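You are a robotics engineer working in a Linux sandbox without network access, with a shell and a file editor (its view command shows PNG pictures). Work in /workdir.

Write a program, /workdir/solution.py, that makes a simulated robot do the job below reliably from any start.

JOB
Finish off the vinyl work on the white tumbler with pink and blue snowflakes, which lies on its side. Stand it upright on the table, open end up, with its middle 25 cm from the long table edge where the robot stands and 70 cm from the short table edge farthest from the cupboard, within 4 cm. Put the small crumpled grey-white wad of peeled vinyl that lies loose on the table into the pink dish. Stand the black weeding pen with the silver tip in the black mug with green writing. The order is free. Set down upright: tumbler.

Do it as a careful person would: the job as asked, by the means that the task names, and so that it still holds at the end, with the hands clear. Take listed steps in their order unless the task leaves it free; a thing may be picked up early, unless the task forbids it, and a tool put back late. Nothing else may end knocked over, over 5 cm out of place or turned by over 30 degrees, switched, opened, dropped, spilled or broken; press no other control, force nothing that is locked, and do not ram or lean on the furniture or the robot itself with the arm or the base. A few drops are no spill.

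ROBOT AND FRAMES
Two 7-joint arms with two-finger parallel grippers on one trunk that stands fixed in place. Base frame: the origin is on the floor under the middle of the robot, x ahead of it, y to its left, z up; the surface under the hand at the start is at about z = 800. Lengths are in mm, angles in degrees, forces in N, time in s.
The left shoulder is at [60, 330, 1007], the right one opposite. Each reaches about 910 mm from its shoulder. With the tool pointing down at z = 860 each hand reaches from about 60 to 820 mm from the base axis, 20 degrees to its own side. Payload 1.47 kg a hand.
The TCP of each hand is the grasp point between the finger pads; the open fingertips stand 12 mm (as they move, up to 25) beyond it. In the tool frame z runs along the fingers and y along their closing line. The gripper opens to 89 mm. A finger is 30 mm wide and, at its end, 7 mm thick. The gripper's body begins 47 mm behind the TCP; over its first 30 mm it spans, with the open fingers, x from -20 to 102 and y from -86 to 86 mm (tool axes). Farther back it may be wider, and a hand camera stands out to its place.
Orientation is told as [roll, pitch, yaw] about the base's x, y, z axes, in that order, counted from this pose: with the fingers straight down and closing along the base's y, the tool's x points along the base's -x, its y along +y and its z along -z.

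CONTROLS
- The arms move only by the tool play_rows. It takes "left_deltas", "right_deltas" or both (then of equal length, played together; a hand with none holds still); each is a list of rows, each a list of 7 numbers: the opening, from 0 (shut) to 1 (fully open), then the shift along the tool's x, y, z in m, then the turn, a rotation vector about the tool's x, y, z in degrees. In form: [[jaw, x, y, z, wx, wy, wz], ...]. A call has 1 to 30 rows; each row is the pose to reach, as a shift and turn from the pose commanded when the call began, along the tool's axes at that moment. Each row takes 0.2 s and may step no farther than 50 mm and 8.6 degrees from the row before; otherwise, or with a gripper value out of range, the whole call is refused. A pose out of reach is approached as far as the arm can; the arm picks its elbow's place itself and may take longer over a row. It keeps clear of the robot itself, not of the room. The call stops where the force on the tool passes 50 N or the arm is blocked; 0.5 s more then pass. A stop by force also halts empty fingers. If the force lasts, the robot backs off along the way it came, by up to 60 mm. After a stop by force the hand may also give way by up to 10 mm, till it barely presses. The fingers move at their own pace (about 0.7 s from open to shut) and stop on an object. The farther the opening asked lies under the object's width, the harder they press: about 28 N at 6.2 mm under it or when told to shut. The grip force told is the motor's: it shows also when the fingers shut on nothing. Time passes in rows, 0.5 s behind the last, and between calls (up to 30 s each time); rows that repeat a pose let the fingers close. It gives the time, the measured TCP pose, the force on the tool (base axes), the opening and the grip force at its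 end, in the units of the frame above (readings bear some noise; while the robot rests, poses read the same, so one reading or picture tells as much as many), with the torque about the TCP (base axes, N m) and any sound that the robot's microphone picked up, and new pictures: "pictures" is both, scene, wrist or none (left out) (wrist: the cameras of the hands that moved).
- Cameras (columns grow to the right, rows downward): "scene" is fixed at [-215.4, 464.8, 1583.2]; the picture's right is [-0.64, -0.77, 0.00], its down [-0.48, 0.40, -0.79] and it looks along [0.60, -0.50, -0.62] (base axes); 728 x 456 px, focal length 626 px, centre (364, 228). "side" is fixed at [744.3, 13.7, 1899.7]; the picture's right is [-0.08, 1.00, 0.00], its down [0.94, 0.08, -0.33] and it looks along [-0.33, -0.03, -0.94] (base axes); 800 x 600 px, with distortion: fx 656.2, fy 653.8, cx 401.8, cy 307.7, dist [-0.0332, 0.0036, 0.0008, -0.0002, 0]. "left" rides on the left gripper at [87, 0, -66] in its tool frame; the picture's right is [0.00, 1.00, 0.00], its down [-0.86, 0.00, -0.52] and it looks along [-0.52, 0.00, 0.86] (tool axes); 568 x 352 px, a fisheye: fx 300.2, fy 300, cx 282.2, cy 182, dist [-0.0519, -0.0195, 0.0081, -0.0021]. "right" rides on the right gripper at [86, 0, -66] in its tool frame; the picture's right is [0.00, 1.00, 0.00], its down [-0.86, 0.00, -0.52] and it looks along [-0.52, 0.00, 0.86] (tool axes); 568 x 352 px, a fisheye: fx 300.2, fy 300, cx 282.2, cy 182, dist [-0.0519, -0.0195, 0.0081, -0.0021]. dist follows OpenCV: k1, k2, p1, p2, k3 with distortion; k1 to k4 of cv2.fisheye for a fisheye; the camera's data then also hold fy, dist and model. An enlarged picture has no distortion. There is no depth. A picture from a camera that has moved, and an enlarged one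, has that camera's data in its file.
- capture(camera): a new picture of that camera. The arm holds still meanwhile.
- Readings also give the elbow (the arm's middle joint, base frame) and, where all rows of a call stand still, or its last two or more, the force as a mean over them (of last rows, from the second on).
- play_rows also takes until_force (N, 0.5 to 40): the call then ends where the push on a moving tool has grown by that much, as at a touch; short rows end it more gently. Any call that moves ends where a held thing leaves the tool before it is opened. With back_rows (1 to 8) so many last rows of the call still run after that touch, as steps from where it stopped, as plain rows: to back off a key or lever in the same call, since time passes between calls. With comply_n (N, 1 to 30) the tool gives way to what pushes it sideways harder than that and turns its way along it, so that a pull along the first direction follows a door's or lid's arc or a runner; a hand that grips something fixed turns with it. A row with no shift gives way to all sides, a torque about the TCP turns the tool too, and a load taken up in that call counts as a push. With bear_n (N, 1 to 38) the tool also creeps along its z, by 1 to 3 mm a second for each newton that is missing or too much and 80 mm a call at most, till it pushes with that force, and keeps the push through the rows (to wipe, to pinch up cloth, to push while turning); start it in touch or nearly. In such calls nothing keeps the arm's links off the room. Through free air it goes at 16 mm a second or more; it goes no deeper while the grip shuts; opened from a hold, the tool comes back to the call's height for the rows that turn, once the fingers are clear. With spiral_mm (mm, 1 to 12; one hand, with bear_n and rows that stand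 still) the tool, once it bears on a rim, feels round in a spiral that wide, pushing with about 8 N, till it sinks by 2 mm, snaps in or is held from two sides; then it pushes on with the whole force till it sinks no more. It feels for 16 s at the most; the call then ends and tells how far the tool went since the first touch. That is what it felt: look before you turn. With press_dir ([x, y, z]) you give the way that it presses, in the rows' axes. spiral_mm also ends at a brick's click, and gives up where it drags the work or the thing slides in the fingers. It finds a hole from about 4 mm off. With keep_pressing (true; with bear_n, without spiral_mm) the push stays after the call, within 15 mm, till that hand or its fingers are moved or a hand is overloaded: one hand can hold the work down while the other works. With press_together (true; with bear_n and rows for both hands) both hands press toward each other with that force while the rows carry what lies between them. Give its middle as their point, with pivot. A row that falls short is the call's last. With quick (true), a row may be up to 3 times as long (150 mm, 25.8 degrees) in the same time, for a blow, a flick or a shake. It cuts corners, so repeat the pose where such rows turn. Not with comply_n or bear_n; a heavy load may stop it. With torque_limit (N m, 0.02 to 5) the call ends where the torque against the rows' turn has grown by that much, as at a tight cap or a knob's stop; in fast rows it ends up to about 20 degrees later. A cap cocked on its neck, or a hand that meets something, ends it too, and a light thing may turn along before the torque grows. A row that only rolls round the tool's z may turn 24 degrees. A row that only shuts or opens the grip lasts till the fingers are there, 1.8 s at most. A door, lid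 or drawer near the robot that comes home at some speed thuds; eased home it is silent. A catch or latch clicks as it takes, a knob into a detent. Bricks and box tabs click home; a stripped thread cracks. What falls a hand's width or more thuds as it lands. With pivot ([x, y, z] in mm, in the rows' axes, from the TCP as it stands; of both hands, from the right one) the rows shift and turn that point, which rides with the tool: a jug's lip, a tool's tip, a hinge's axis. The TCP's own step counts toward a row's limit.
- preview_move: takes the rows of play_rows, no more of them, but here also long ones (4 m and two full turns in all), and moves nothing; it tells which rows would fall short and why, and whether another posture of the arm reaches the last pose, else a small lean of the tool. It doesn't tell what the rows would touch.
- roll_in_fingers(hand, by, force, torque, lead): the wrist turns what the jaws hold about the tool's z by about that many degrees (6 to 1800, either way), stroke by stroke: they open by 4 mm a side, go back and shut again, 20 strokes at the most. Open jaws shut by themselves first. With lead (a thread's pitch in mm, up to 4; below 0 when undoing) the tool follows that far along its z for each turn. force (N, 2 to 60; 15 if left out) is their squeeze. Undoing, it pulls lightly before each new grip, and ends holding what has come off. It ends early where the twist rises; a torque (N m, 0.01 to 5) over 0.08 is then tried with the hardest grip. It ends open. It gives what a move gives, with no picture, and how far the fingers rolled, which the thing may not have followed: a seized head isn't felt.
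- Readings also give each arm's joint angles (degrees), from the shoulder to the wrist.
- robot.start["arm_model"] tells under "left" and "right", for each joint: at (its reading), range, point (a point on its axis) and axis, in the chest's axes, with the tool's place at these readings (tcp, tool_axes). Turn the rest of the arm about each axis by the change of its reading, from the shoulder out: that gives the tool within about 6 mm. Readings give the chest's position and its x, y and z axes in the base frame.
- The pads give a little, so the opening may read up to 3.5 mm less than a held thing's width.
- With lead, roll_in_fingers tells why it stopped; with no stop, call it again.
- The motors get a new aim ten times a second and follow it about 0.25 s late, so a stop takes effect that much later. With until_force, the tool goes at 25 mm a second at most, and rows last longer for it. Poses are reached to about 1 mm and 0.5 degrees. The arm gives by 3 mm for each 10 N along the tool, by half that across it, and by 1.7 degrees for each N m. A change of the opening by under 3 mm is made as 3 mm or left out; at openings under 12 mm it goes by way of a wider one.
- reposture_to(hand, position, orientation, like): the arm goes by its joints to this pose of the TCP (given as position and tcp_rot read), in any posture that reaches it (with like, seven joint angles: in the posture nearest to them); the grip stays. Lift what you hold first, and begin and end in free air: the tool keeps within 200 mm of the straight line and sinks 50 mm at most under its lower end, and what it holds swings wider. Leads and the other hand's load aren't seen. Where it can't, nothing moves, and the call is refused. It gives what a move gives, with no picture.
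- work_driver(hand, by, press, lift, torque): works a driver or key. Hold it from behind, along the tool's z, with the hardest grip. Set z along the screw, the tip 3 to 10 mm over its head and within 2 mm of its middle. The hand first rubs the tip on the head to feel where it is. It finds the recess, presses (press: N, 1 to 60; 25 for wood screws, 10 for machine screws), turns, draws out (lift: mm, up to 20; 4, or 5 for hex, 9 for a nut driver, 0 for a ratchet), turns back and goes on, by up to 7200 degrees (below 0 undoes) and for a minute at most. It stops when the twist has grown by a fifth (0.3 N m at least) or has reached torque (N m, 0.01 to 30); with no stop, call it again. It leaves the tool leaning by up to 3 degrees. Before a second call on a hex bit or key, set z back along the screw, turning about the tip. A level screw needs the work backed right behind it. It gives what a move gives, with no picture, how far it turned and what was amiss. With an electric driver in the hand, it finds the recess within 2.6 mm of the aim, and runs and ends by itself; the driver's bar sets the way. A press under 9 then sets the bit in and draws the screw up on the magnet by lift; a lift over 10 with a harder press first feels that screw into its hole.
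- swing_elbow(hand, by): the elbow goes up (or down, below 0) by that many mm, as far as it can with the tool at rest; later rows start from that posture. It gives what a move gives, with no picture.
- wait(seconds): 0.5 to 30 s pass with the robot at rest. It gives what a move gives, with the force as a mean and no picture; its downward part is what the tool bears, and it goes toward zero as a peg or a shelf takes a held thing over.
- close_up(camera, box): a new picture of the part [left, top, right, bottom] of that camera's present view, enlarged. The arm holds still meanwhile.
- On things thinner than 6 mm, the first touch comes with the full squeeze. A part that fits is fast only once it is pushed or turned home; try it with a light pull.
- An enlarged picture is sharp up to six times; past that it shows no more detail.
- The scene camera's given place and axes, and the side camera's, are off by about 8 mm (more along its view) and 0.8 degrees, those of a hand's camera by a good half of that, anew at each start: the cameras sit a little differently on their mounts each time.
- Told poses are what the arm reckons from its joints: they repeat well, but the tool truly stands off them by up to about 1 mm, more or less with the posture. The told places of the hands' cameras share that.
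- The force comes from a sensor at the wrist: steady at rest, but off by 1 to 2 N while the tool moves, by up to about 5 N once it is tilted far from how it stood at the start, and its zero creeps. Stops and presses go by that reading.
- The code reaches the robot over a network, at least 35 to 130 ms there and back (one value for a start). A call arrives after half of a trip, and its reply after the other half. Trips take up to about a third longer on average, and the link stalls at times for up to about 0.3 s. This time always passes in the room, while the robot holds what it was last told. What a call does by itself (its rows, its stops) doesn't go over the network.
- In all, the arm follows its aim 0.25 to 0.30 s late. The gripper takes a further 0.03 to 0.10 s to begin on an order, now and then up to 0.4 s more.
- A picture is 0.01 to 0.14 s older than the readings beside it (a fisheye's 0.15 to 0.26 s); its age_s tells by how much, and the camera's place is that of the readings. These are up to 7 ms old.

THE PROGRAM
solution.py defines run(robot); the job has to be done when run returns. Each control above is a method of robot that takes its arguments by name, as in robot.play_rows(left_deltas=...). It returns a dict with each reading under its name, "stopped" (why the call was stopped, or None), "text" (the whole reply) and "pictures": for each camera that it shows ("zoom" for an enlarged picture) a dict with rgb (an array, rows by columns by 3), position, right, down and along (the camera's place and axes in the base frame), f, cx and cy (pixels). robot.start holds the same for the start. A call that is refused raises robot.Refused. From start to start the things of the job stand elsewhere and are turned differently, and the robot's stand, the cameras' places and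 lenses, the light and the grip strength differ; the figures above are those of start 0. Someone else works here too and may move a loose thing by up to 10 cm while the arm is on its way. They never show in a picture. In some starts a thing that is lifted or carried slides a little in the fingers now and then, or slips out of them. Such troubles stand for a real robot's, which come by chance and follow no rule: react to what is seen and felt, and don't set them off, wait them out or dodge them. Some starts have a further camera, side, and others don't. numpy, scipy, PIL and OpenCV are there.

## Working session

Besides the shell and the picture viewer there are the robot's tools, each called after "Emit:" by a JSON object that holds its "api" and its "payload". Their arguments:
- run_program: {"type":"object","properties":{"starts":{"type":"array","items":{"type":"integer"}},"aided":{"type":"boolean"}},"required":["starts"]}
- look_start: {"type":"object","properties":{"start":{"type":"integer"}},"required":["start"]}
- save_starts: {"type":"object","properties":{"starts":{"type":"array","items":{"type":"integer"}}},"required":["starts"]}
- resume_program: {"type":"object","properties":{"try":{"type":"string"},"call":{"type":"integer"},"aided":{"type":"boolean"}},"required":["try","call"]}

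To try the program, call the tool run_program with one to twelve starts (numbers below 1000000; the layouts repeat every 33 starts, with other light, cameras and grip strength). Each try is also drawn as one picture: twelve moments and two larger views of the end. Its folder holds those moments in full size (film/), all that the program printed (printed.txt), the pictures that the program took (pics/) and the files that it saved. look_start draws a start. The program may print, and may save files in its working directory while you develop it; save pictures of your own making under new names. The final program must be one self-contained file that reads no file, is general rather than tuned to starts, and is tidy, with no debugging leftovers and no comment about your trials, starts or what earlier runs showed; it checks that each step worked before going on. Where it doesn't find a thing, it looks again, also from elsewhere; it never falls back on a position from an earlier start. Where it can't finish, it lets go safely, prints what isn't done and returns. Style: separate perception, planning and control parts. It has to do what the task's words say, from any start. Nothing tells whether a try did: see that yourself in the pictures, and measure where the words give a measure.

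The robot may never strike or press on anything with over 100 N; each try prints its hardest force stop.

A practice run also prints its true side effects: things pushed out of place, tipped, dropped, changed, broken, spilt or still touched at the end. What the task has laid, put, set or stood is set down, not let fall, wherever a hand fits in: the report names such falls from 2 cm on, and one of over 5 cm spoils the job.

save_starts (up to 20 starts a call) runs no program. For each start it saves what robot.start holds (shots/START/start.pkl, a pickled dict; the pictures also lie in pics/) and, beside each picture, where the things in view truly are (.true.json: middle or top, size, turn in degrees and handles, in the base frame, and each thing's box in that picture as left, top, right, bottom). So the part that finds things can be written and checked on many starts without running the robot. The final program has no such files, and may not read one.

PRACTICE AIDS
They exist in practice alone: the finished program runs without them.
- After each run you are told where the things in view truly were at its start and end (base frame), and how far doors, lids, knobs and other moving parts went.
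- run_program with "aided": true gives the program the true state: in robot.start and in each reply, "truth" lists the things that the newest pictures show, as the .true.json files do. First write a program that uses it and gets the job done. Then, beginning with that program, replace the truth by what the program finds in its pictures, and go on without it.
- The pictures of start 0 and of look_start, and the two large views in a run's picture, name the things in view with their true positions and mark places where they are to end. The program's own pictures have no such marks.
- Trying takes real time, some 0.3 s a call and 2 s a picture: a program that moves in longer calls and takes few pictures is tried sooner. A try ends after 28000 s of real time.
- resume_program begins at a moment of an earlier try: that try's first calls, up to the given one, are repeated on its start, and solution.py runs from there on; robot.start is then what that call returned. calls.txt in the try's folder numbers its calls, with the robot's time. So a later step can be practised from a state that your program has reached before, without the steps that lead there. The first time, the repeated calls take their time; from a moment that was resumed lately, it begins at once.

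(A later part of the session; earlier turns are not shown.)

```bash
cd /workdir && wc -l src/*.py && grep -n "\.info" src/*.py && ls; cat src/00_head.py src/10_things.py src/20_view.py
```

```text
   136 src/00_head.py
   177 src/10_things.py
   200 src/20_view.py
   119 src/21_table.py
   185 src/22_find.py
   186 src/23_rods.py
    54 src/24_clutter.py
   108 src/25_checks.py
    88 src/30_arm.py
    61 src/31_room.py
   365 src/32_plan.py
   154 src/40_control.py
   231 src/50_observe.py
   261 src/51_job.py
  2325 total
src/21_table.py:69:    calibrate.info = (sum(len(pair[2]) for pair in pairs), np.median(np.abs(misses(values,100.))))
src/21_table.py:118:    find_edges.info = (max(t[0].max() for t in trials), scores.max(), np.max(scores[np.abs(offsets-offsets[np.argmax(scores)])>15]))
src/22_find.py:39:    find_dish.info = [round(s,2) for s,_ in peaks(score, grid, z, 0.0, 100.0, 2)]
src/22_find.py:63:    dish_contents.info=[[round(s,2) for s, centre in peaks(score, grid, z, 0.0, 16.0, 2)] for score in scores]
src/22_find.py:134:    find_handle.info = (round(score.max(),2), round(rival,2), best)
src/22_find.py:144:    find_mug.info = []
src/22_find.py:147:        find_mug.info.append((round(evidence,2), round(rim,2)))
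src/22_find.py:182:    find_wad.info = [round(s,3) for s,_ in peaks(score, grid, z, 0.0, 30.0, 2)]
src/23_rods.py:53:    find_pen.info=(0,0,0,0)
src/23_rods.py:70:    find_pen.info = (likeness, min(f[0] for f in fits), contrast, barrel-beyond)
src/23_rods.py:125:    fit_lying_tumbler.info = score.max() / 2 / sum(1/max(v.pixel_size(centre),.8)**2 for v in views)
src/23_rods.py:146:    find_lying_tumbler.info = (likeness, contrast, centre, angle, values)
src/23_rods.py:167:    find_standing_tumbler.info = np.nanmax(score)
src/23_rods.py:181:    foot_is_open.info = (low, high)
src/25_checks.py:56:    slide_by_print.info = (likeness.max(), best)
src/25_checks.py:72:    slide_by_mouth.info = (sharpness.max(), slides[np.argmax(sharpness)])
src/25_checks.py:107:    pen_is_in_mug.info = (np.exp(np.nanmin(patches)), np.exp(np.nanmedian(patches)))
dev
exp
lib_dev.py
pics
runs
shots
solution.py
src
start0
trace.txt
"""Finish the vinyl work: wad into the dish, pen into the mug, tumbler upright.

Parts: geometry helpers, perception (pictures to things), planning (things to
hand poses), control (hand poses to robot calls) and the job that ties them.
Lengths are in mm and angles in degrees, in the robot's base frame.
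"""
import itertools
from dataclasses import dataclass, field

import cv2
import numpy as np
from scipy import ndimage
from scipy.optimize import least_squares
from scipy.spatial.transform import Rotation

SIDES = ("left", "right")
UP = np.array([0.0, 0.0, 1.0])

# The job.
FROM_LONG_EDGE = 250.0
FROM_SHORT_EDGE = 700.0
GOAL_TOLERANCE = 40.0

# The things.
NOMINAL_TABLE_Z = 800.0
TUMBLER_RADIUS, TUMBLER_LENGTH = 37.0, 205.0
TUMBLER_WRAP = 213.0  # with the vinyl that stands over its bottom
DISH_RADIUS, DISH_HEIGHT, DISH_FLOOR_RADIUS, DISH_FLOOR = 54.0, 30.0, 33.0, 4.0
MUG_RADIUS, MUG_HEIGHT, MUG_FLOOR, MUG_HANDLE_REACH = 43.5, 89.0, 12.0, 77.0
PEN_RADIUS, PEN_LENGTH, PEN_CONE = 6.0, 137.0, 24.0
WAD_RADIUS, WAD_HEIGHT = 8.5, 12.0

# The part of the room that is mapped, and the part in which the things are looked for.
SURVEY_LOW, SURVEY_HIGH = (100.0, -800.0), (980.0, 1150.0)
REACH_LOW, REACH_HIGH = (130.0, -700.0), (860.0, 700.0)
LEFT_SHOULDER, DOWNWARD_REACH = (60.0, 330.0), 750.0

# The hand.
FULL_OPENING = 88.8
TOOL_DOWN = np.diag([-1.0, 1.0, -1.0])
CAMERA_PLACE = np.array([87.0, 0.0, -66.0])
CAMERA_TILT = 31.0


# ---------------------------------------------------------------------------
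# Geometry
# ---------------------------------------------------------------------------

def other_side(side):
    return "right" if side == "left" else "left"


def unit(vector):
    vector = np.asarray(vector, float)
    return vector / np.linalg.norm(vector)


def heading(angle):
    """Level unit vector (or vectors) at the given angle from the base's x."""
    angle = np.radians(angle)
    return np.stack([np.cos(angle), np.sin(angle), np.zeros_like(angle)], -1)


def bearing(vector):
    return float(np.degrees(np.arctan2(vector[1], vector[0])))


def wrap(angle):
    return (angle + 180.0) % 360.0 - 180.0


def level_distance(a, b):
    return float(np.hypot(a[0] - b[0], a[1] - b[1]))


def at_height(point, z):
    return np.array([point[0], point[1], z], float)


def in_reach(points):
    x, y = LEFT_SHOULDER
    return np.hypot(points[..., 0] - x, np.abs(points[..., 1]) - y) < DOWNWARD_REACH


def turn_about(axis, angle):
    return cv2.Rodrigues(np.asarray(axis, float) * np.radians(angle))[0]


def turn_between(first, second):
    """Rotation vector (degrees, base axes) that takes one frame to the other."""
    return Rotation.from_matrix(second @ first.T).as_rotvec(degrees=True)


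def tool_axes(yaw, tilt=0.0):
    """Fingers down with the camera toward `yaw`, then tipped toward the camera."""
    return turn_about(UP, yaw + 180.0) @ turn_about([0, 1, 0], tilt) @ TOOL_DOWN


@dataclass
class Pose:
    """Place and axes (as columns) of a tool."""
    p: np.ndarray
    axes: np.ndarray

    def shifted(self, shift):
        return Pose(self.p + shift, self.axes)

    def backed(self, distance):
        return self.shifted(-distance * self.axes[:, 2])

    def to_base(self, points):
        return self.p + np.asarray(points) @ self.axes.T

    def to_tool(self, points):
        return (np.asarray(points) - self.p) @ self.axes

    def distance_to(self, other):
        return float(np.linalg.norm(other.p - self.p))

    def angle_to(self, other):
        return float(np.linalg.norm(turn_between(self.axes, other.axes)))

    def steps_to(self, other, length, angle):
        """Poses along the straight way to `other`, no farther apart than given."""
        shift, turn = other.p - self.p, turn_between(self.axes, other.axes)
        count = max(1, int(np.ceil(max(np.linalg.norm(shift) / length,
                                       np.linalg.norm(turn) / angle))))
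        return [Pose(self.p + shift * k / count, turn_about(turn, k / count) @ self.axes)
                for k in range(1, count + 1)]


def read_pose(readings, side):
    turn = Rotation.from_euler("xyz", readings[f"{side}_tcp_rot"], degrees=True)
    return Pose(np.array(readings[f"{side}_position"], float), turn.as_matrix() @ TOOL_DOWN)


# ---------------------------------------------------------------------------
# What is known of the table and the things on it
# ---------------------------------------------------------------------------

def hoops(centres, axis, radius):
    """Points on circles of a radius around each of the centres."""
    across = unit(np.cross(axis, [0.1, 0.7, 0.7] if abs(axis[0]) > 0.5 else [1.0, 0.0, 0.0]))
    ring = heading(np.arange(0.0, 360.0, 20.0))[:, :2] @ [across, np.cross(axis, across)]
    return (np.reshape(centres, (-1, 1, 3)) + radius * ring).reshape(-1, 3)


@dataclass
class Rod:
    """The tumbler or the pen: `axis` runs from the end that is to stand."""
    foot: np.ndarray
    axis: np.ndarray
    length: float
    radius: float

    def at(self, distance):
        return self.foot + np.multiply.outer(distance, self.axis)

    @property
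    def centre(self):
        return self.at(self.length / 2)

    @property
    def lowest(self):
        ends = self.at(np.array([0.0, self.length]))
        return ends[:, 2].min() - self.radius * np.hypot(*self.axis[:2])

    @property
    def stands(self):
        return abs(self.axis[2]) > 0.7

    def reversed(self):
        return Rod(self.at(self.length), -self.axis, self.length, self.radius)

    def lying_on(self, table_z):
        """Where it would lie if it fell straight down."""
        axis = heading(bearing(self.axis))
        centre = at_height(self.centre, table_z + self.radius)
        return Rod(centre - self.length / 2 * axis, axis, self.length, self.radius)

    def centred(self):
        """In a tool's frame: as the closing fingers line it up between them."""
        return Rod(self.foot * [1, 0, 1], unit(self.axis * [1, 0, 1]), self.length, self.radius)

    def in_tool(self, pose):
        return Rod(pose.to_tool(self.foot), self.axis @ pose.axes, self.length, self.radius)

    def in_base(self, pose):
        return Rod(pose.to_base(self.foot), pose.axes @ self.axis, self.length, self.radius)

    def spheres(self):
        count = int(self.length / self.radius) + 1
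        centres = self.at(np.linspace(self.radius, self.length - self.radius, count))
        return np.c_[centres, np.full(count, self.radius)]

    def outlines(self):
        margin = 4.0 + 0.35 * self.radius
        ends = self.at(np.array([-margin, self.length + margin]))
        return [hoops(ends, self.axis, self.radius + 4.0)]

    def distance(self, points):
        along = (points - self.foot) @ self.axis
        beside = np.linalg.norm(points - self.at(along), axis=-1) - self.radius
        beyond = np.abs(along - self.length / 2) - self.length / 2
        return np.where((beside < 0) | (beyond < 0), np.maximum(beside, beyond),
                        np.hypot(beside, beyond))


def wall_distance(points, centre, low, high):
    """Distance to a round wall that runs from `low` to `high` (radius, height)."""
    offset = points - centre
    section = np.stack([np.hypot(offset[..., 0], offset[..., 1]), offset[..., 2]], -1) - low
    span = np.subtract(high, low)
    share = np.clip(section @ span / (span @ span), 0.0, 1.0)
    return np.linalg.norm(section - share[..., None] * span, axis=-1)


@dataclass
class Wad:
    centre: np.ndarray

    def outlines(self):
        return [hoops(self.centre, UP, WAD_RADIUS + 3.0)]

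    def distance(self, points):
        return np.linalg.norm(points - self.centre, axis=-1) - WAD_RADIUS


@dataclass
class Dish:
    """`centre` lies on the table; `scraps` are the wads that lie in the dish."""
    centre: np.ndarray
    scraps: list = field(default_factory=list)

    def moved_to(self, centre):
        return Dish(centre, [Wad(scrap.centre + centre - self.centre) for scrap in self.scraps])

    def outlines(self):
        return [np.vstack([hoops(self.centre, UP, DISH_FLOOR_RADIUS + 4.0),
                           hoops(self.centre + DISH_HEIGHT * UP, UP, DISH_RADIUS + 4.0)])]

    def distance(self, points):
        wall = wall_distance(points, self.centre, (DISH_FLOOR_RADIUS, 1.0),
                             (DISH_RADIUS - 1.0, DISH_HEIGHT - 1.0)) - 1.0
        return np.min([wall] + [scrap.distance(points) for scrap in self.scraps], axis=0)


@dataclass
class Mug:
    """`centre` lies on the table; `handle` is the handle's bearing, if it was seen."""
    centre: np.ndarray
    handle: float = None

    def outlines(self):
        parts = [hoops([self.centre, self.centre + MUG_HEIGHT * UP], UP, MUG_RADIUS + 4.0)]
        if self.handle is not None:
            bow = [self.centre + reach * heading(self.handle) + height * UP
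                   for reach in (MUG_RADIUS, MUG_HANDLE_REACH - 8.0) for height in (15.0, 80.0)]
            parts.append(hoops(bow, UP, 11.0))
        return parts

    def distance(self, points):
        radius = MUG_RADIUS - 2.0
        wall = wall_distance(points, self.centre, (radius, 0.0), (radius, MUG_HEIGHT - 2.0)) - 2.0
        radius = MUG_HANDLE_REACH - 16.0
        if self.handle is None:
            handle = wall_distance(points, self.centre, (radius, 0.0), (radius, 66.0)) - 16.0
        else:
            foot = self.centre + radius * heading(self.handle)
            handle = wall_distance(points, foot, (0.0, 0.0), (0.0, 66.0)) - 16.0
        return np.minimum(wall, handle)


@dataclass
class Scene:
    """All that is known; a thing that has not been found is None."""
    table_z: float = NOMINAL_TABLE_Z
    long_edge: tuple = None
    short_edge: tuple = None
    clutter: object = None
    tumbler: Rod = None
    pen: Rod = None
    wad: Wad = None
    dish: Dish = None
    mug: Mug = None
    look_alikes: list = field(default_factory=list)
    wad_rolls_at: float = None  # the yaw of a pinch under which the wad began to roll

    def inside_table(self, points):
        """Distance from the nearer of the known edges (inward normal, offset)."""
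        depths = [points @ edge[0] - edge[1] for edge in (self.long_edge, self.short_edge) if edge]
        return np.min(depths + [np.full(np.shape(points)[:-1], 1e3)], axis=0)

    def tumbler_goal(self):
        normals = np.array([self.long_edge[0][:2], self.short_edge[0][:2]])
        offsets = [self.long_edge[1] + FROM_LONG_EDGE, self.short_edge[1] + FROM_SHORT_EDGE]
        return at_height(np.linalg.solve(normals, offsets), self.table_z)

    def put_in_place(self, name, thing):
        """Notes the room that a thing takes up once it is where the job wants it."""
        if name == "wad":
            self.wad = None
        elif name == "pen":
            self.pen = Rod(self.mug.centre, UP, MUG_FLOOR + PEN_LENGTH, MUG_RADIUS + 20.0)
        else:
            self.tumbler = Rod(at_height(thing.foot, self.table_z), UP, thing.length, thing.radius)

    def things(self, without=None):
        names = ("tumbler", "pen", "wad", "dish", "mug")
        return [getattr(self, name) for name in names
                if name != without and getattr(self, name) is not None]


# ---------------------------------------------------------------------------
# Perception: pictures and maps
# ---------------------------------------------------------------------------

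def blur(image, sigma):
    return cv2.GaussianBlur(image.astype(np.float32), (0, 0), sigma)


def masked_blur(image, mask, sigma):
    """Local mean of an image over the pixels of a mask."""
    weight = mask.astype(np.float32)
    if image.ndim == 3:
        return blur(image * weight[..., None], sigma) / (blur(weight, sigma)[..., None] + 1e-6)
    return blur(image * weight, sigma) / (blur(weight, sigma) + 1e-6)


def ramp(values, low, high):
    """0 at `low`, 1 at `high` and straight between them."""
    return np.clip((values - low) / (high - low), 0.0, 1.0)


def disc(radius):
    return cv2.getStructuringElement(cv2.MORPH_ELLIPSE, (2 * int(radius) + 1,) * 2)


def best_cell(score):
    return np.array(np.unravel_index(np.argmax(score), score.shape))


class Grid:
    """A level map: rows run along the base's x and columns along its y."""

    def __init__(self, low, high, step):
        self.low, self.step = np.array(low[:2], float), float(step)
        self.shape = tuple(int(n) + 1 for n in (np.array(high[:2]) - self.low) / step)

    @classmethod
    def around(cls, centre, reach, step):
        return cls(centre[:2] - reach, centre[:2] + reach, step)

    def at_step(self, step):
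        return Grid(self.low, self.place(np.subtract(self.shape, 1), 0.0), step)

    def place(self, cells, z):
        level = self.low + self.step * np.asarray(cells, float)
        return np.concatenate([level, np.full(level.shape[:-1] + (1,), z)], -1)

    def cell(self, points):
        return (np.asarray(points)[..., :2] - self.low) / self.step

    def points(self, z):
        return self.place(np.moveaxis(np.indices(self.shape), 0, -1), z)


@dataclass
class Camera:
    """What is learnt about a hand's camera.

    `mount` (shift and turn in the tool's axes) corrects its told place and
    `tint` is the colour that it gives to the grey table.
    """
    side: str
    mount: np.ndarray = field(default_factory=lambda: np.zeros(6))
    tint: np.ndarray = None


class View:
    """A picture of a hand's camera; in `colour` the table is about (1, 1, 1)."""

    def __init__(self, picture, camera, tool, opening):
        self.camera, self.tool = camera, tool
        self.height, self.width = picture["rgb"].shape[:2]
        self.focal = np.array([picture["f"], picture.get("fy", picture["f"])], float)
        self.middle = np.array([picture["cx"], picture["cy"]], float)
        self.lens = picture["dist"] if picture.get("model") == "fisheye" else None
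        told = np.column_stack([picture[name] for name in ("right", "down", "along")])
        self.told = Pose(np.array(picture["position"], float),
                         Rotation.from_matrix(told).as_matrix())
        self.clear = self.clear_pixels(opening)
        self.colour = self.balanced(picture["rgb"].astype(np.float32) + 2.0)

    def frame(self, mount=None):
        mount = self.camera.mount if mount is None else mount
        return Pose(self.told.p + self.tool.axes @ mount[:3],
                    turn_about(self.tool.axes @ mount[3:], 1.0) @ self.told.axes)

    @property
    def position(self):
        return self.frame().p

    def pixels(self, points):
        local = self.frame().to_tool(points)
        if self.lens is None:
            scale = 1.0 / np.maximum(local[..., 2], 1e-3)
        else:
            radius = np.hypot(local[..., 0], local[..., 1]) + 1e-9
            angle = np.minimum(np.arctan2(radius, local[..., 2]), 1.4)
            scale = angle * np.polyval([*self.lens[::-1], 1.0], angle ** 2) / radius
        return local[..., :2] * scale[..., None] * self.focal + self.middle

    def rays(self, pixels):
        """Directions in the camera's own axes."""
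        flat = (np.asarray(pixels, float) - self.middle) / self.focal
        if self.lens is not None:
            angles = np.linspace(0.0, 1.3, 200)
            radius = np.linalg.norm(flat, axis=-1) + 1e-9
            angle = np.interp(radius, angles * np.polyval([*self.lens[::-1], 1.0], angles ** 2),
                              angles)
            flat = flat * (np.tan(angle) / radius)[..., None]
        return np.concatenate([flat, np.ones(flat.shape[:-1] + (1,))], -1)

    def ground(self, rays, z, mount=None):
        """Where rays meet a level plane."""
        frame = self.frame(mount)
        rays = rays @ frame.axes.T
        return frame.p + rays * ((z - frame.p[2]) / np.minimum(rays[..., 2:], -1e-3))

    def behind(self, points, z):
        """The places on a level plane that the points hide."""
        rays = points - self.position
        return self.position + rays * ((z - self.position[2]) / np.minimum(rays[..., 2:], -1e-3))

    def pixel_size(self, points):
        return np.linalg.norm(points - self.position, axis=-1) / self.focal[0]

    def clear_pixels(self, opening):
        """Marks what is neither the lens's dark rim nor the camera's own fingers."""
        clear = np.ones((self.height, self.width), np.uint8)
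        for sign in (1.0, -1.0):
            for box in finger_boxes(opening):
                outline = self.pixels(self.tool.to_base(box * [1.0, sign, 1.0]))
                outline = np.clip(outline, -2e4, 2e4).astype(np.int32)
                cv2.fillConvexPoly(clear, cv2.convexHull(outline), 0)
        if self.lens is not None:
            rows, columns = np.indices(clear.shape)
            clear[np.hypot(columns - self.width / 2, rows - self.height / 2) > 282.0] = 0
        return clear

    def balanced(self, rgb):
        """Divides the picture by its commonest light grey, which is the table's."""
        def common_grey(colours, spread):
            light = lightness(colours)
            usable = (light > 0.5 * np.percentile(light, 85)) & (saturation(colours) < spread)
            return np.median(colours[usable] if usable.sum() > 20 else colours, axis=0)
        colours = rgb[self.clear > 0][::7] if self.clear.sum() > 500 else rgb.reshape(-1, 3)
        if self.camera.tint is None:
            grey = common_grey(colours, 0.3)
            self.camera.tint = grey / grey.mean()
        return rgb / (self.camera.tint * common_grey(colours / self.camera.tint, 0.1).mean())

    def sample(self, points, image=None):
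        """Values of an image (the colour, if none is given) at points, and where they are seen."""
        pixels = self.pixels(points).astype(np.float32)
        shape, flat = pixels.shape[:-1], pixels.reshape(-1, 2)
        padded = np.full((-(-len(flat) // 512) * 512, 2), -9.0, np.float32)
        padded[:len(flat)] = np.clip(flat, -9.0, 9e3)

        def read(source, method, border):
            values = cv2.remap(source, padded.reshape(-1, 512, 2), None, method, borderMode=border)
            return values.reshape(len(padded), -1)[:len(flat)].reshape(shape + source.shape[2:])
        values = read(self.colour if image is None else image, cv2.INTER_LINEAR,
                      cv2.BORDER_REPLICATE)
        return values, read(self.clear, cv2.INTER_NEAREST, cv2.BORDER_CONSTANT) > 0

    def map(self, grid, z):
        """The colours on a level plane, and where the plane is seen."""
        middle = grid.place(np.array(grid.shape) / 2, z)
        pixels_per_cell = grid.step / self.pixel_size(middle)
        image = blur(self.colour, 0.4 * pixels_per_cell) if pixels_per_cell > 1.5 else self.colour
        return self.sample(grid.points(z), image)


def finger_boxes(opening):
    """Corners of boxes that cover one finger and its links, in the tool's frame."""
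    pad, tip = opening / 2, fingertip_reach(opening)
    return [np.array(list(itertools.product(*spans))) for spans in (
        ((-17.0, 17.0), (pad - 2.5, pad + 10.0), (tip - 55.0, tip + 4.0)),
        ((-17.0, 17.0), (pad - 2.5, pad + 16.0), (tip - 55.0, tip - 11.0)),
        ((-15.0, 15.0), (pad - 6.0, pad + 23.0), (tip - 60.0, tip - 36.0)),
        ((-15.0, 15.0), (pad - 14.0, pad + 34.0), (tip - 75.0, tip - 48.0)))]


def lightness(colour):
    return colour.mean(axis=-1)


def redness(colour):
    return np.log(colour[..., 0] / colour[..., 1])


def blueness(colour):
    return np.log(colour[..., 2] / colour[..., 1])


def saturation(colour):
    return np.ptp(np.log(colour), axis=-1)


def darkness(colour):
    return ramp(lightness(colour), 0.5, 0.3)
```

```bash
cd /workdir && cat src/21_table.py src/22_find.py src/23_rods.py
```

```text
def grain_map(view, grid, z):
    """The fine pattern of the table top, and where it is seen."""
    colour, seen = view.map(grid, z)
    light = np.log(lightness(colour))
    seen &= (light > -0.6) & (saturation(colour) < 0.3)
    seen &= view.pixel_size(grid.points(z)) < 2.2
    return masked_blur(light, seen, 0.9) - masked_blur(light, seen, 5.0), seen


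def matched_patches(first, second, grid, z, half=16, reach=9):
    """Places of the same patches in two grain maps, each with a 2 x 2 weight."""
    (pattern, seen), (other, other_seen) = first, second
    usable = cv2.erode(np.uint8(seen & other_seen), np.ones((2 * half + 7,) * 2, np.uint8)) > 0
    wide = half + reach
    for row, column in itertools.product(range(wide, grid.shape[0] - wide, 14),
                                         range(wide, grid.shape[1] - wide, 14)):
        if not usable[row, column]:
            continue
        score = cv2.matchTemplate(
            other[row - wide:row + wide + 1, column - wide:column + wide + 1],
            pattern[row - half:row + half + 1, column - half:column + half + 1],
            cv2.TM_CCOEFF_NORMED)
        peak = best_cell(score)
        if score.max() < 0.6 or peak.min() == 0 or peak.max() == 2 * reach:
            continue
        top = score[peak[0] - 1:peak[0] + 2, peak[1] - 1:peak[1] + 2]
        cross = (top[2, 2] + top[0, 0] - top[0, 2] - top[2, 0]) / 4
        bend = -np.array([[top[0, 1] - 2 * top[1, 1] + top[2, 1], cross],
                          [cross, top[1, 0] - 2 * top[1, 1] + top[1, 2]]], float)
        if np.linalg.eigvalsh(bend)[0] < 0.01:
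            continue
        shift = np.linalg.solve(bend, [(top[2, 1] - top[0, 1]) / 2, (top[1, 2] - top[1, 0]) / 2])
        cell = np.array([row, column])
        yield (grid.place(cell, z), grid.place(cell + peak - reach + shift, z),
               np.linalg.cholesky(bend / (1.05 - score.max())))


def calibrate(views, cameras, z):
    """Corrects the camera mounts so that all views agree on the table; gives its height."""
    grid = Grid(SURVEY_LOW, SURVEY_HIGH, 2.0)
    maps = [grain_map(view, grid, z) for view in views]
    pairs = []
    for i, j in itertools.combinations(range(len(views)), 2):
        matches = list(matched_patches(maps[i], maps[j], grid, z))
        if matches:
            first, second, weights = map(np.array, zip(*matches))
            pairs.append(((views[i], views[i].rays(views[i].pixels(first))),
                          (views[j], views[j].rays(views[j].pixels(second))), weights))
    if sum(len(weights) for _, _, weights in pairs) < 40:
        return z
    spread = np.r_[[4.0] * 3, [0.45] * 3, [4.0] * 3, [0.45] * 3, 0.4]

    def misses(values, outlier):
        mounts = dict(zip(SIDES, values[:12].reshape(2, 6)))
        height = NOMINAL_TABLE_Z + values[12]

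        def ground(view, rays):
            return view.ground(rays, height, mounts[view.camera.side])[:, :2]
        apart = np.concatenate([np.einsum("ni,nij->nj", ground(*first) - ground(*second), weights)
                                for first, second, weights in pairs]).ravel()
        damped = np.sign(apart) * outlier * np.sqrt(np.log1p((apart / outlier) ** 2))
        return np.r_[damped, 2.0 * values / spread]

    values = np.r_[cameras["left"].mount, cameras["right"].mount, z - NOMINAL_TABLE_Z]
    for outlier in (3.0, 0.6):
        values = least_squares(misses, values, x_scale=spread, args=(outlier,)).x
    for side, mount in zip(SIDES, values[:12].reshape(2, 6)):
        cameras[side].mount = mount
    calibrate.info = (sum(len(pair[2]) for pair in pairs), np.median(np.abs(misses(values,100.))))
    return NOMINAL_TABLE_Z + values[12]


def pooled(views, grid, z, feature):
    """Mean of the maps `feature(view)` gives, nearer views counting more; and where it is seen."""
    total, weights = np.zeros(grid.shape), np.zeros(grid.shape)
    for view in views:
        values, seen = feature(view)
        weight = seen / np.maximum(view.pixel_size(grid.points(z)), 0.8) ** 3
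        total += np.where(seen, values, 0.0) * weight
        weights += weight
    return np.float32(total / (weights + 1e-9)), weights > 0.03


def find_edges(views, z):
    """The table's edge at the robot and the one to its left, as (inward normal, offset)."""
    grid = Grid(SURVEY_LOW, SURVEY_HIGH, 2.0)

    def stone(view):
        colour, seen = view.map(grid, z)
        warmth = np.log(colour[..., 0] / colour[..., 2])
        return ramp(lightness(colour), 0.35, 0.85) * ramp(warmth, 0.4, 0.1), seen
    top, seen = pooled(views, grid, z, stone)

    def read(points):
        cells = np.moveaxis(grid.cell(points), -1, 0)
        return ndimage.map_coordinates(np.where(seen, top, np.nan), cells, order=1, cval=np.nan)

    def step(inward, offsets, along):
        """How clearly the table begins at each offset, on a line through `along`."""
        line = offsets[:, None, None] * inward + along
        inside = np.minimum(read(line + 4.0 * inward), read(line + 25.0 * inward))
        return np.nan_to_num(inside - read(line - 4.0 * inward)).mean(axis=1)

    def middle_of_peak(offsets, scores):
        near = np.abs(offsets - offsets[np.argmax(scores)]) <= 6.0
        return np.average(offsets[near], weights=np.maximum(scores[near], 1e-6) ** 2)

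    offsets, along = np.arange(SURVEY_LOW[0], 450.0), np.arange(-500.0, 800.0, 10.0)[:, None]
    trials = [(step(heading(turn), offsets, along * heading(turn + 90.0)), turn)
              for turn in np.arange(-12.0, 12.1, 0.2)]
    scores, turn = max(trials, key=lambda trial: trial[0].max())
    if scores.max() < 0.2:
        return None, None
    ahead, leftward = heading(turn), heading(turn + 90.0)
    long_edge = (ahead, middle_of_peak(offsets, scores))
    offsets = -np.arange(500.0, SURVEY_HIGH[1])
    scores = step(-leftward, offsets, (long_edge[1] + np.arange(10.0, 400.0, 5.0))[:, None] * ahead)
    find_edges.info = (max(t[0].max() for t in trials), scores.max(), np.max(scores[np.abs(offsets-offsets[np.argmax(scores)])>15]))
    return long_edge, (-leftward, middle_of_peak(offsets, scores)) if scores.max() > 0.15 else None
def ring_kernel(grid, inner, outer):
    size = int(outer / grid.step)
    radius = np.hypot(*(np.indices((2 * size + 1,) * 2) - size)) * grid.step
    kernel = np.float32((radius >= inner) & (radius <= outer))
    return kernel / kernel.sum()


def kernel_mean(values, seen, kernel, least=0.5):
    """Mean under a kernel over the seen cells; NaN where less than `least` of it is seen."""
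    def spread(image):
        return cv2.filter2D(np.float32(image), -1, kernel, borderType=cv2.BORDER_CONSTANT)
    share = spread(seen)
    return np.where(share > least, spread(values * seen) / (share + 1e-6), np.nan)


def peaks(score, grid, z, least, apart, count):
    """The places of the highest peaks of a map, with their heights."""
    score, found = np.nan_to_num(score, nan=-1.0).astype(np.float32), []
    while len(found) < count and score.max() > least:
        cell = best_cell(score)
        found.append((float(score.max()), grid.place(cell, z)))
        cv2.circle(score, (int(cell[1]), int(cell[0])), int(apart / grid.step), -1.0, -1)
    return found


def find_dish(views, grid, scene):
    z = scene.table_z

    def pale_pink(view):
        colour, seen = view.map(grid, z + DISH_HEIGHT)
        red = redness(colour)
        return (ramp(red, 0.07, 0.17) * ramp(red, 0.55, 0.4) * ramp(blueness(colour), -0.03, 0.03)
                * ramp(lightness(colour), 0.25, 0.45)), seen
    pink, seen = pooled(views, grid, z + DISH_HEIGHT, pale_pink)

    def ring(inner, outer):
        return kernel_mean(pink, seen, ring_kernel(grid, DISH_RADIUS + inner, DISH_RADIUS + outer))
    score = (ring(-54.0, -2.0) + ring(-6.0, 0.0) - ring(0.0, 6.0) - ring(3.0, 16.0)) / 2
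    find_dish.info = [round(s,2) for s,_ in peaks(score, grid, z, 0.0, 100.0, 2)]
    found = peaks(score, grid, z, 0.45, 100.0, 1)
    return Dish(found[0][1]) if found else None


def roughness(colour, step):
    """How fast the lightness changes, per mm."""
    rows, columns = np.gradient(blur(np.log(lightness(colour)), max(0.6 / step, 0.5)), step)
    return np.hypot(rows, columns)


def dish_contents(view, dish):
    """The pink and the grey wads that lie in the dish."""
    grid = Grid.around(dish.centre, DISH_RADIUS, 0.5)
    z = dish.centre[2] + DISH_FLOOR + WAD_HEIGHT / 2
    colour, seen = view.map(grid, z)
    seen &= np.linalg.norm((grid.points(z) - dish.centre)[..., :2], axis=-1) < DISH_RADIUS - 10.0
    if not seen.any():
        return [], []
    red = redness(blur(colour, 1.5))
    red /= max(np.percentile(red[seen], 75), 0.1)
    crumpled = ramp(blur(roughness(colour, grid.step), 1.5 / grid.step), 0.03, 0.06)
    kernel = ring_kernel(grid, 0.0, 7.0)
    scores = [kernel_mean(crumpled * tinted, seen, kernel) for tinted in (red > 1.2, red < 0.45)]
    dish_contents.info=[[round(s,2) for s, centre in peaks(score, grid, z, 0.0, 16.0, 2)] for score in scores]
    return [[Wad(centre) for _, centre in peaks(score, grid, z, 0.3, 16.0, 3)] for score in scores]


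def mug_evidence(views, centres):
    """How well each place shows a black wall, a light inside and light stone around."""
    sums, weights = np.zeros((3, len(centres))), np.zeros((3, len(centres)))
    angles = np.arange(-60.0, 61.0, 30.0)
    for view in views:
        dark = blur(darkness(view.colour), 1.0)
        toward = view.position - (centres + MUG_HEIGHT / 2 * UP)
        slant = np.hypot(toward[:, 0], toward[:, 1]) / np.linalg.norm(toward, axis=1)
        facing = np.degrees(np.arctan2(toward[:, 1], toward[:, 0]))[:, None]
        wall = np.concatenate([MUG_RADIUS * heading(facing + angles) + height * UP
                               for height in (15.0, 45.0, 72.0)], axis=1)
        inside = np.concatenate([radius * heading(facing + np.arange(0.0, 360.0, 45.0))
                                 for radius in (15.0, 35.0)], axis=1) + MUG_HEIGHT * UP
        around = (MUG_RADIUS + 14.0) * heading(facing + np.arange(-90.0, 91.0, 30.0))
        nearness = 1.0 / np.maximum(view.pixel_size(centres), 1.0) ** 2
        for k, (points, weight) in enumerate(((wall, nearness * ramp(slant, 0.25, 0.5)),
                                              (inside, nearness), (around, nearness))):
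            values, seen = view.sample(centres[:, None] + points, dark)
            sums[k] += (values * seen).mean(axis=1) * weight
            weights[k] += seen.mean(axis=1) * weight
    wall, inside, around = sums / (weights + 1e-9)
    return np.where(weights.min(axis=0) > 0.05, wall * (1.0 - inside) * (1.0 - 0.7 * around), 0.0)


def lip_strength(views, centres):
    """How clearly a thin bright ring of the mug's size shows around each centre."""
    ring = heading(np.arange(0.0, 360.0, 7.5))
    total, count = 0.0, 0.0
    for view in views:
        size = float(view.pixel_size(centres.mean(axis=0)))
        light = blur(np.log(lightness(view.colour)), max(0.5, 0.7 / size))
        gap = max(1.2, 0.8 * size)
        (inner, _), (lip, seen), (outer, _) = (
            view.sample(centres[:, None] + (MUG_RADIUS + offset * gap) * ring, light)
            for offset in (-3.5, -1.0, 1.0))
        contrast = np.tanh((lip - outer) / 0.25) + np.tanh((lip - inner) / 0.15)
        weight = seen / max(size, 0.7) ** 2
        total = total + (contrast / 2 * weight).sum(axis=1)
        count = count + weight.sum(axis=1)
    return total / (count + 1.0)


def fit_rim(views, guess):
    """The mug's place near a guess, by its rim, and how sharply the rim shows."""
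    centres = Grid.around(guess, 16.0, 1.0).points(guess[2]).reshape(-1, 3)
    strength = lip_strength(views, centres + MUG_HEIGHT * UP)
    return centres[np.argmax(strength)], strength.max()


def find_handle(views, centre, scene):
    """The bearing at which all views show something black beside the mug."""
    angles = np.arange(-180.0, 180.0, 4.0)
    bow = np.array([[56.0, 73.0], [65.0, 70.0], [70.0, 60.0], [70.0, 48.0], [68.0, 36.0]])
    points = centre + heading(angles)[:, None] * bow[:, :1] + bow[:, 1:] * UP
    total, count = np.zeros(len(angles)), np.zeros(len(angles))
    for view in views:
        values, seen = view.sample(points, darkness(view.colour))
        seen &= scene.inside_table(view.behind(points, scene.table_z)) > 3.0
        toward = unit((view.position - centre) * [1, 1, 0])
        slant = level_distance(view.position, centre) / (view.position[2] - centre[2])
        beside = (np.abs(np.cross(toward, heading(angles))[:, 2]) > 0.75) | (slant < 0.2)
        weight = seen * beside[:, None] / max(float(view.pixel_size(centre)), 0.7) ** 2
        total += (values * weight).sum(axis=1)
        count += weight.sum(axis=1)
    score = ndimage.gaussian_filter1d(total / (count + 0.1), 1.0, mode="wrap")
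    best = angles[np.argmax(score)]
    rival = score[np.abs(wrap(angles - best)) > 25.0].max()
    find_handle.info = (round(score.max(),2), round(rival,2), best)
    return float(best) if score.max() > max(0.5, rival + 0.2) else None


def find_mug(views, grid, scene):
    z = scene.table_z
    coarse = grid.at_step(8.0)
    score = mug_evidence(views, coarse.points(z).reshape(-1, 3)).reshape(coarse.shape)
    score *= scene.inside_table(coarse.points(z)) > 15.0
    best = (0.0, None)
    find_mug.info = []
    for evidence, guess in peaks(score, coarse, z, 0.3, 60.0, 3):
        centre, rim = fit_rim(views, guess)
        find_mug.info.append((round(evidence,2), round(rim,2)))
        best = max(best, (evidence * rim, centre), key=lambda entry: entry[0])
    return Mug(best[1], find_handle(views, best[1], scene)) if best[0] > 0.16 else None


def bare_table(view, grid, z, scene, without):
    """Marks the cells that lie on the table and that no known thing hides from the view."""
    free = np.uint8(scene.inside_table(view.behind(grid.points(z), scene.table_z)) > 2.0)
    things = scene.things(without) + scene.look_alikes
    for outline in (outline for thing in things for outline in thing.outlines()):
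        cells = grid.cell(view.behind(outline, z))[:, ::-1]
        cv2.fillConvexPoly(free, cv2.convexHull(np.int32(np.clip(cells, -2e4, 2e4))), 0)
    return free > 0


def find_wad(views, grid, scene):
    """The likeliest small crumpled grey thing on bare table."""
    z = scene.table_z + WAD_HEIGHT / 2 - 1.0
    core, patch = ring_kernel(grid, 0.0, WAD_RADIUS + 0.5), ring_kernel(grid, 0.0, 4.5)
    around = np.round(19.0 / grid.step * heading(np.arange(0.0, 360.0, 22.5))[:, :2]).astype(int)

    def crumpled(view):
        colour, seen = view.map(grid, z)
        seen &= bare_table(view, grid, z, scene, "wad")
        size = np.maximum(view.pixel_size(grid.points(z)), 0.8)
        rough = np.minimum(roughness(colour, grid.step) * size, 0.2)
        smooth = blur(colour, 2.0 / grid.step)
        foreign = np.maximum(ramp(saturation(smooth), 0.2, 0.35), ramp(lightness(smooth), 0.3, 0.2))
        patches = np.nan_to_num(kernel_mean(rough + 0.1 * foreign, seen, patch))
        score = (kernel_mean(rough * (1.0 - foreign), seen, core, 0.7)
                 - np.max([np.roll(patches, shift, (0, 1)) for shift in around], axis=0))
        return score, np.isfinite(score)
    score, seen = pooled(views, grid, z, crumpled)
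    score *= seen & in_reach(grid.points(z))
    found = peaks(score, grid, z, 0.045 if grid.step < 1.0 else 0.025, 30.0, 1)
    find_wad.info = [round(s,3) for s,_ in peaks(score, grid, z, 0.0, 30.0, 2)]
    return Wad(found[0][1] + UP) if found else None


def match_shape(values, seen, grid, z, shape, angles):
    """The best place of a level shape, as (likeness, contrast, centre, angle).

    `shape(along, across)` gives the expected values and the weight of each cell.
    """
    size = int(shape.reach / grid.step)
    offsets = np.moveaxis(np.indices((2 * size + 1,) * 2) - size, 0, -1) * grid.step
    seen = np.float32(seen)
    values = np.float32(values) * seen

    def spread(image, kernel):
        return cv2.filter2D(image, -1, np.float32(kernel), borderType=cv2.BORDER_CONSTANT)
    best = (0.0, 0.0, None, None)
    for angle in angles:
        model, weight = shape(offsets @ heading(angle)[:2], offsets @ heading(angle + 90.0)[:2])
        weight = weight / weight.sum()
        share = spread(seen, weight) + 1e-6
        mean, model_mean = spread(values, weight) / share, spread(seen, weight * model) / share
        both = spread(values, weight * model) / share - mean * model_mean
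        variance = spread(values ** 2, weight) / share - mean ** 2
        model_variance = np.maximum(spread(seen, weight * model ** 2) / share - model_mean ** 2, 1e-3)
        likeness = both / np.sqrt((np.abs(variance) + 0.005) * model_variance) * ramp(share, 0.4, 0.7)
        cell = tuple(best_cell(likeness))
        if likeness[cell] > best[0]:
            best = (float(likeness[cell]), float(both[cell] / model_variance[cell]),
                    grid.place(cell, z), float(angle))
    return best


def pen_shape(along, across):
    """The pen's darkness from above, with the tip toward negative `along`."""
    from_tip, across = along + PEN_LENGTH / 2, np.abs(across)
    radius = np.interp(from_tip, [-1, 0, 12, PEN_CONE, 126, 128, PEN_LENGTH - 1, PEN_LENGTH + 1],
                       [-2, 1.2, 4.2, PEN_RADIUS, PEN_RADIUS, 4, 4, -2])
    shade = np.interp(from_tip, [PEN_CONE - 1, PEN_CONE + 1], [0.45, 1.0])
    clip = (from_tip > 85.0) & (from_tip < 127.0) & (across > PEN_RADIUS) & (across < 11.0)
    weight = (across < 16.0) & (np.abs(along) < PEN_LENGTH / 2 + 16.0) & ~clip
    return shade * ramp(across, radius + 1.0, radius - 1.0), weight * (1.0 + 2.0 * (np.abs(along) > 42.0))


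pen_shape.reach = PEN_LENGTH / 2 + 18.0


def find_pen(views, grid, scene):
    z = scene.table_z + PEN_RADIUS

    def blackness_map(grid):
        def blackness(view):
            colour, seen = view.map(grid, z)
            return (np.clip(-np.log(colour.max(axis=-1)), 0.0, 1.4),
                    seen & bare_table(view, grid, z, scene, "pen"))
        return (*pooled(views, grid, z, blackness), grid, z)
    find_pen.info=(0,0,0,0)
    _, _, centre, angle = match_shape(*blackness_map(grid.at_step(2.0)), pen_shape, range(0, 180, 5))
    if centre is None:
        return None
    fine, turns = blackness_map(Grid.around(centre, 105.0, 1.0)), angle + np.arange(-4.0, 4.1, 1.0)
    fits = [match_shape(*fine, pen_shape, turns + flip) for flip in (0.0, 180.0)]
    likeness, contrast, centre, angle = max(fits, key=lambda fit: fit[0])
    if likeness < 0.72 or contrast < 0.5:
        return None
    pen = Rod(centre - PEN_LENGTH / 2 * heading(angle), heading(angle), PEN_LENGTH, PEN_RADIUS)

    def blackness_along(start, end):
        line = pen.at(np.arange(start, end))
        cells = fine[2].cell([line + aside * heading(angle + 90.0) for aside in (-3.0, 0.0, 3.0)])
        return ndimage.map_coordinates(fine[0], np.moveaxis(cells, -1, 0), order=1).max(axis=0)
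    barrel = np.percentile(blackness_along(PEN_CONE + 6.0, PEN_LENGTH - 12.0), 15)
    beyond = max(blackness_along(start, start + 8.0).mean() for start in (-16.0, PEN_LENGTH + 10.0))
    find_pen.info = (likeness, min(f[0] for f in fits), contrast, barrel-beyond)
    return pen if barrel - beyond > 0.6 else None


def tumbler_shape(along, across):
    inside = ramp(np.abs(across), 36.0, 26.0) * ramp(np.abs(along), 110.0, 95.0)
    return inside, 1.0 * ((np.abs(across) < 70.0) & (np.abs(along) < 135.0))


tumbler_shape.reach = 150.0


def snowflakes(colour, step):
    """High where small pink and blue-green marks lie on white; low on mere outlines."""
    white = ramp(lightness(colour), 0.55, 0.8) * ramp(saturation(colour), 0.16, 0.08)
    near_white = ramp(blur(white, 4.0 / step), 0.05, 0.25) * ramp(lightness(colour), 0.35, 0.55)
    rows, columns = np.gradient(blur(redness(colour), 1.6 / step), step)
    a, b, c = (blur(product, 5.0 / step) for product in (rows ** 2, columns ** 2, rows * columns))
    strongest = (a + b) / 2 + np.hypot((a - b) / 2, c)
    every_way = np.sqrt(np.maximum(a + b - 1.15 * strongest, 0.0))
    return ramp(every_way, 0.0015, 0.006) * blur(near_white, 3.0 / step)


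def edge_strength(view, points, normals):
    """Mean sharpness, along the last axis, of the picture's edges across an outline."""
    size = float(view.pixel_size(points.reshape(-1, 3).mean(axis=0)))
    image, gap = blur(np.log(view.colour), max(0.5, 0.6 / size)), max(1.0, 0.8 * size)
    inner, seen = view.sample(points - gap * normals, image)
    outer, _ = view.sample(points + gap * normals, image)
    step = np.tanh(np.abs(lightness(inner - outer)) / 0.12)
    return np.where(seen, step, 0.2).mean(axis=-1) / max(size, 0.8) ** 2


def flank_points(view, centres, axis):
    """Points on the two lines along which the view grazes a tumbler, and their normals."""
    toward = view.position - centres
    toward -= (toward @ axis)[:, None] * axis
    distance = np.linalg.norm(toward, axis=-1, keepdims=True)
    toward, share = toward / distance, np.minimum(TUMBLER_RADIUS / distance, 0.95)
    sideways = np.sqrt(1.0 - share ** 2) * np.cross(axis, toward)
    along = np.linspace(-85.0, 85.0, 24)[:, None] * axis
    normals = np.stack([share * toward + sideways, share * toward - sideways], 1)[:, :, None]
    return centres[:, None, None] + TUMBLER_RADIUS * normals + along, normals


def fit_lying_tumbler(views, centre, angle):
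    """Moves a guess onto the tumbler's flanks and then between its ends."""
    for turns, shifts in ((np.arange(-9.0, 9.1, 1.0), np.arange(-18.0, 18.1, 1.0)),
                          (np.arange(-1.0, 1.1, 0.25), np.arange(-1.5, 1.6, 0.5))):
        places = [centre + shifts[:, None] * heading(angle + turn + 90.0) for turn in turns]
        score = np.array([sum(edge_strength(view, *flank_points(view, centres, heading(angle + turn)))
                              .sum(axis=-1) for view in views)
                          for turn, centres in zip(turns, places)])
        turn, shift = best_cell(score)
        centre, angle = places[turn][shift], angle + turns[turn]
    fit_lying_tumbler.info = score.max() / 2 / sum(1/max(v.pixel_size(centre),.8)**2 for v in views)
    axis, arc = heading(angle), np.radians(np.linspace(-55.0, 55.0, 23))[:, None]
    arc = TUMBLER_RADIUS * (np.cos(arc) * UP + np.sin(arc) * heading(angle + 90.0))
    shifts = np.arange(-30.0, 30.1, 1.0)
    ends = [centre + (shifts[:, None, None] + sign * TUMBLER_WRAP / 2) * axis + arc for sign in (-1, 1)]
    score = sum(ndimage.gaussian_filter1d(edge_strength(view, end, axis), 1.0)
                for view in views for end in ends)
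    return centre + shifts[np.argmax(score)] * axis, axis


def find_lying_tumbler(views, grid, scene):
    """The tumbler where it lies, with either end as its foot."""
    z, grid = scene.table_z + 1.6 * TUMBLER_RADIUS, grid.at_step(2.0)

    def pattern(view):
        colour, seen = view.map(grid, z)
        return snowflakes(colour, grid.step), seen
    values, seen = pooled(views, grid, z, pattern)
    likeness, contrast, centre, angle = match_shape(
        values, seen & (scene.inside_table(grid.points(z)) > 0.0), grid, z, tumbler_shape,
        range(0, 180, 4))
    find_lying_tumbler.info = (likeness, contrast, centre, angle, values)
    if likeness < 0.55 or contrast < 0.25:
        return None
    centre = at_height(centre, scene.table_z + TUMBLER_RADIUS)
    near = sorted((view for view in views if view.sample(centre[None])[1][0]),
                  key=lambda view: view.pixel_size(centre))[:4]
    centre, axis = fit_lying_tumbler(near or views, centre, angle)
    return Rod(centre - TUMBLER_WRAP / 2 * axis, axis, TUMBLER_WRAP, TUMBLER_RADIUS)


def find_standing_tumbler(views, grid, scene):
    """The tumbler where it stands with its dark mouth up."""
    z, grid = scene.table_z + TUMBLER_LENGTH, grid.at_step(2.0)

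    def dark(view):
        colour, seen = view.map(grid, z)
        return ramp(lightness(colour), 0.7, 0.45), seen & bare_table(view, grid, z, scene, "tumbler")
    values, seen = pooled(views, grid, z, dark)
    score = (kernel_mean(values, seen, ring_kernel(grid, 0.0, TUMBLER_RADIUS - 5.0), 0.8)
             - kernel_mean(values, seen, ring_kernel(grid, TUMBLER_RADIUS, TUMBLER_RADIUS + 10.0)))
    found = peaks(score, grid, z, 0.6, 100.0, 1)
    find_standing_tumbler.info = np.nanmax(score)
    if not found:
        return None
    return Rod(at_height(found[0][1], scene.table_z), UP, TUMBLER_LENGTH, TUMBLER_RADIUS)


def foot_is_open(view, tumbler):
    """Whether a view of the foot shows the dark inside (True), the bottom (False) or neither."""
    toward = unit(view.position - tumbler.foot)
    if toward @ tumbler.axis > -0.45:
        return None
    middle = tumbler.at(5.0)
    colour, seen = view.sample(np.vstack([hoops(middle, tumbler.axis, r) for r in (6, 12, 16, 20)]))
    low, high = np.percentile(lightness(colour), [20, 85])
    foot_is_open.info = (low, high)
    if seen.mean() < 0.8 or np.median(saturation(colour)) > 0.35:
        return None
    if low < 0.24:
        return True
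    return False if low > 0.32 and high < 1.6 * low else None
```

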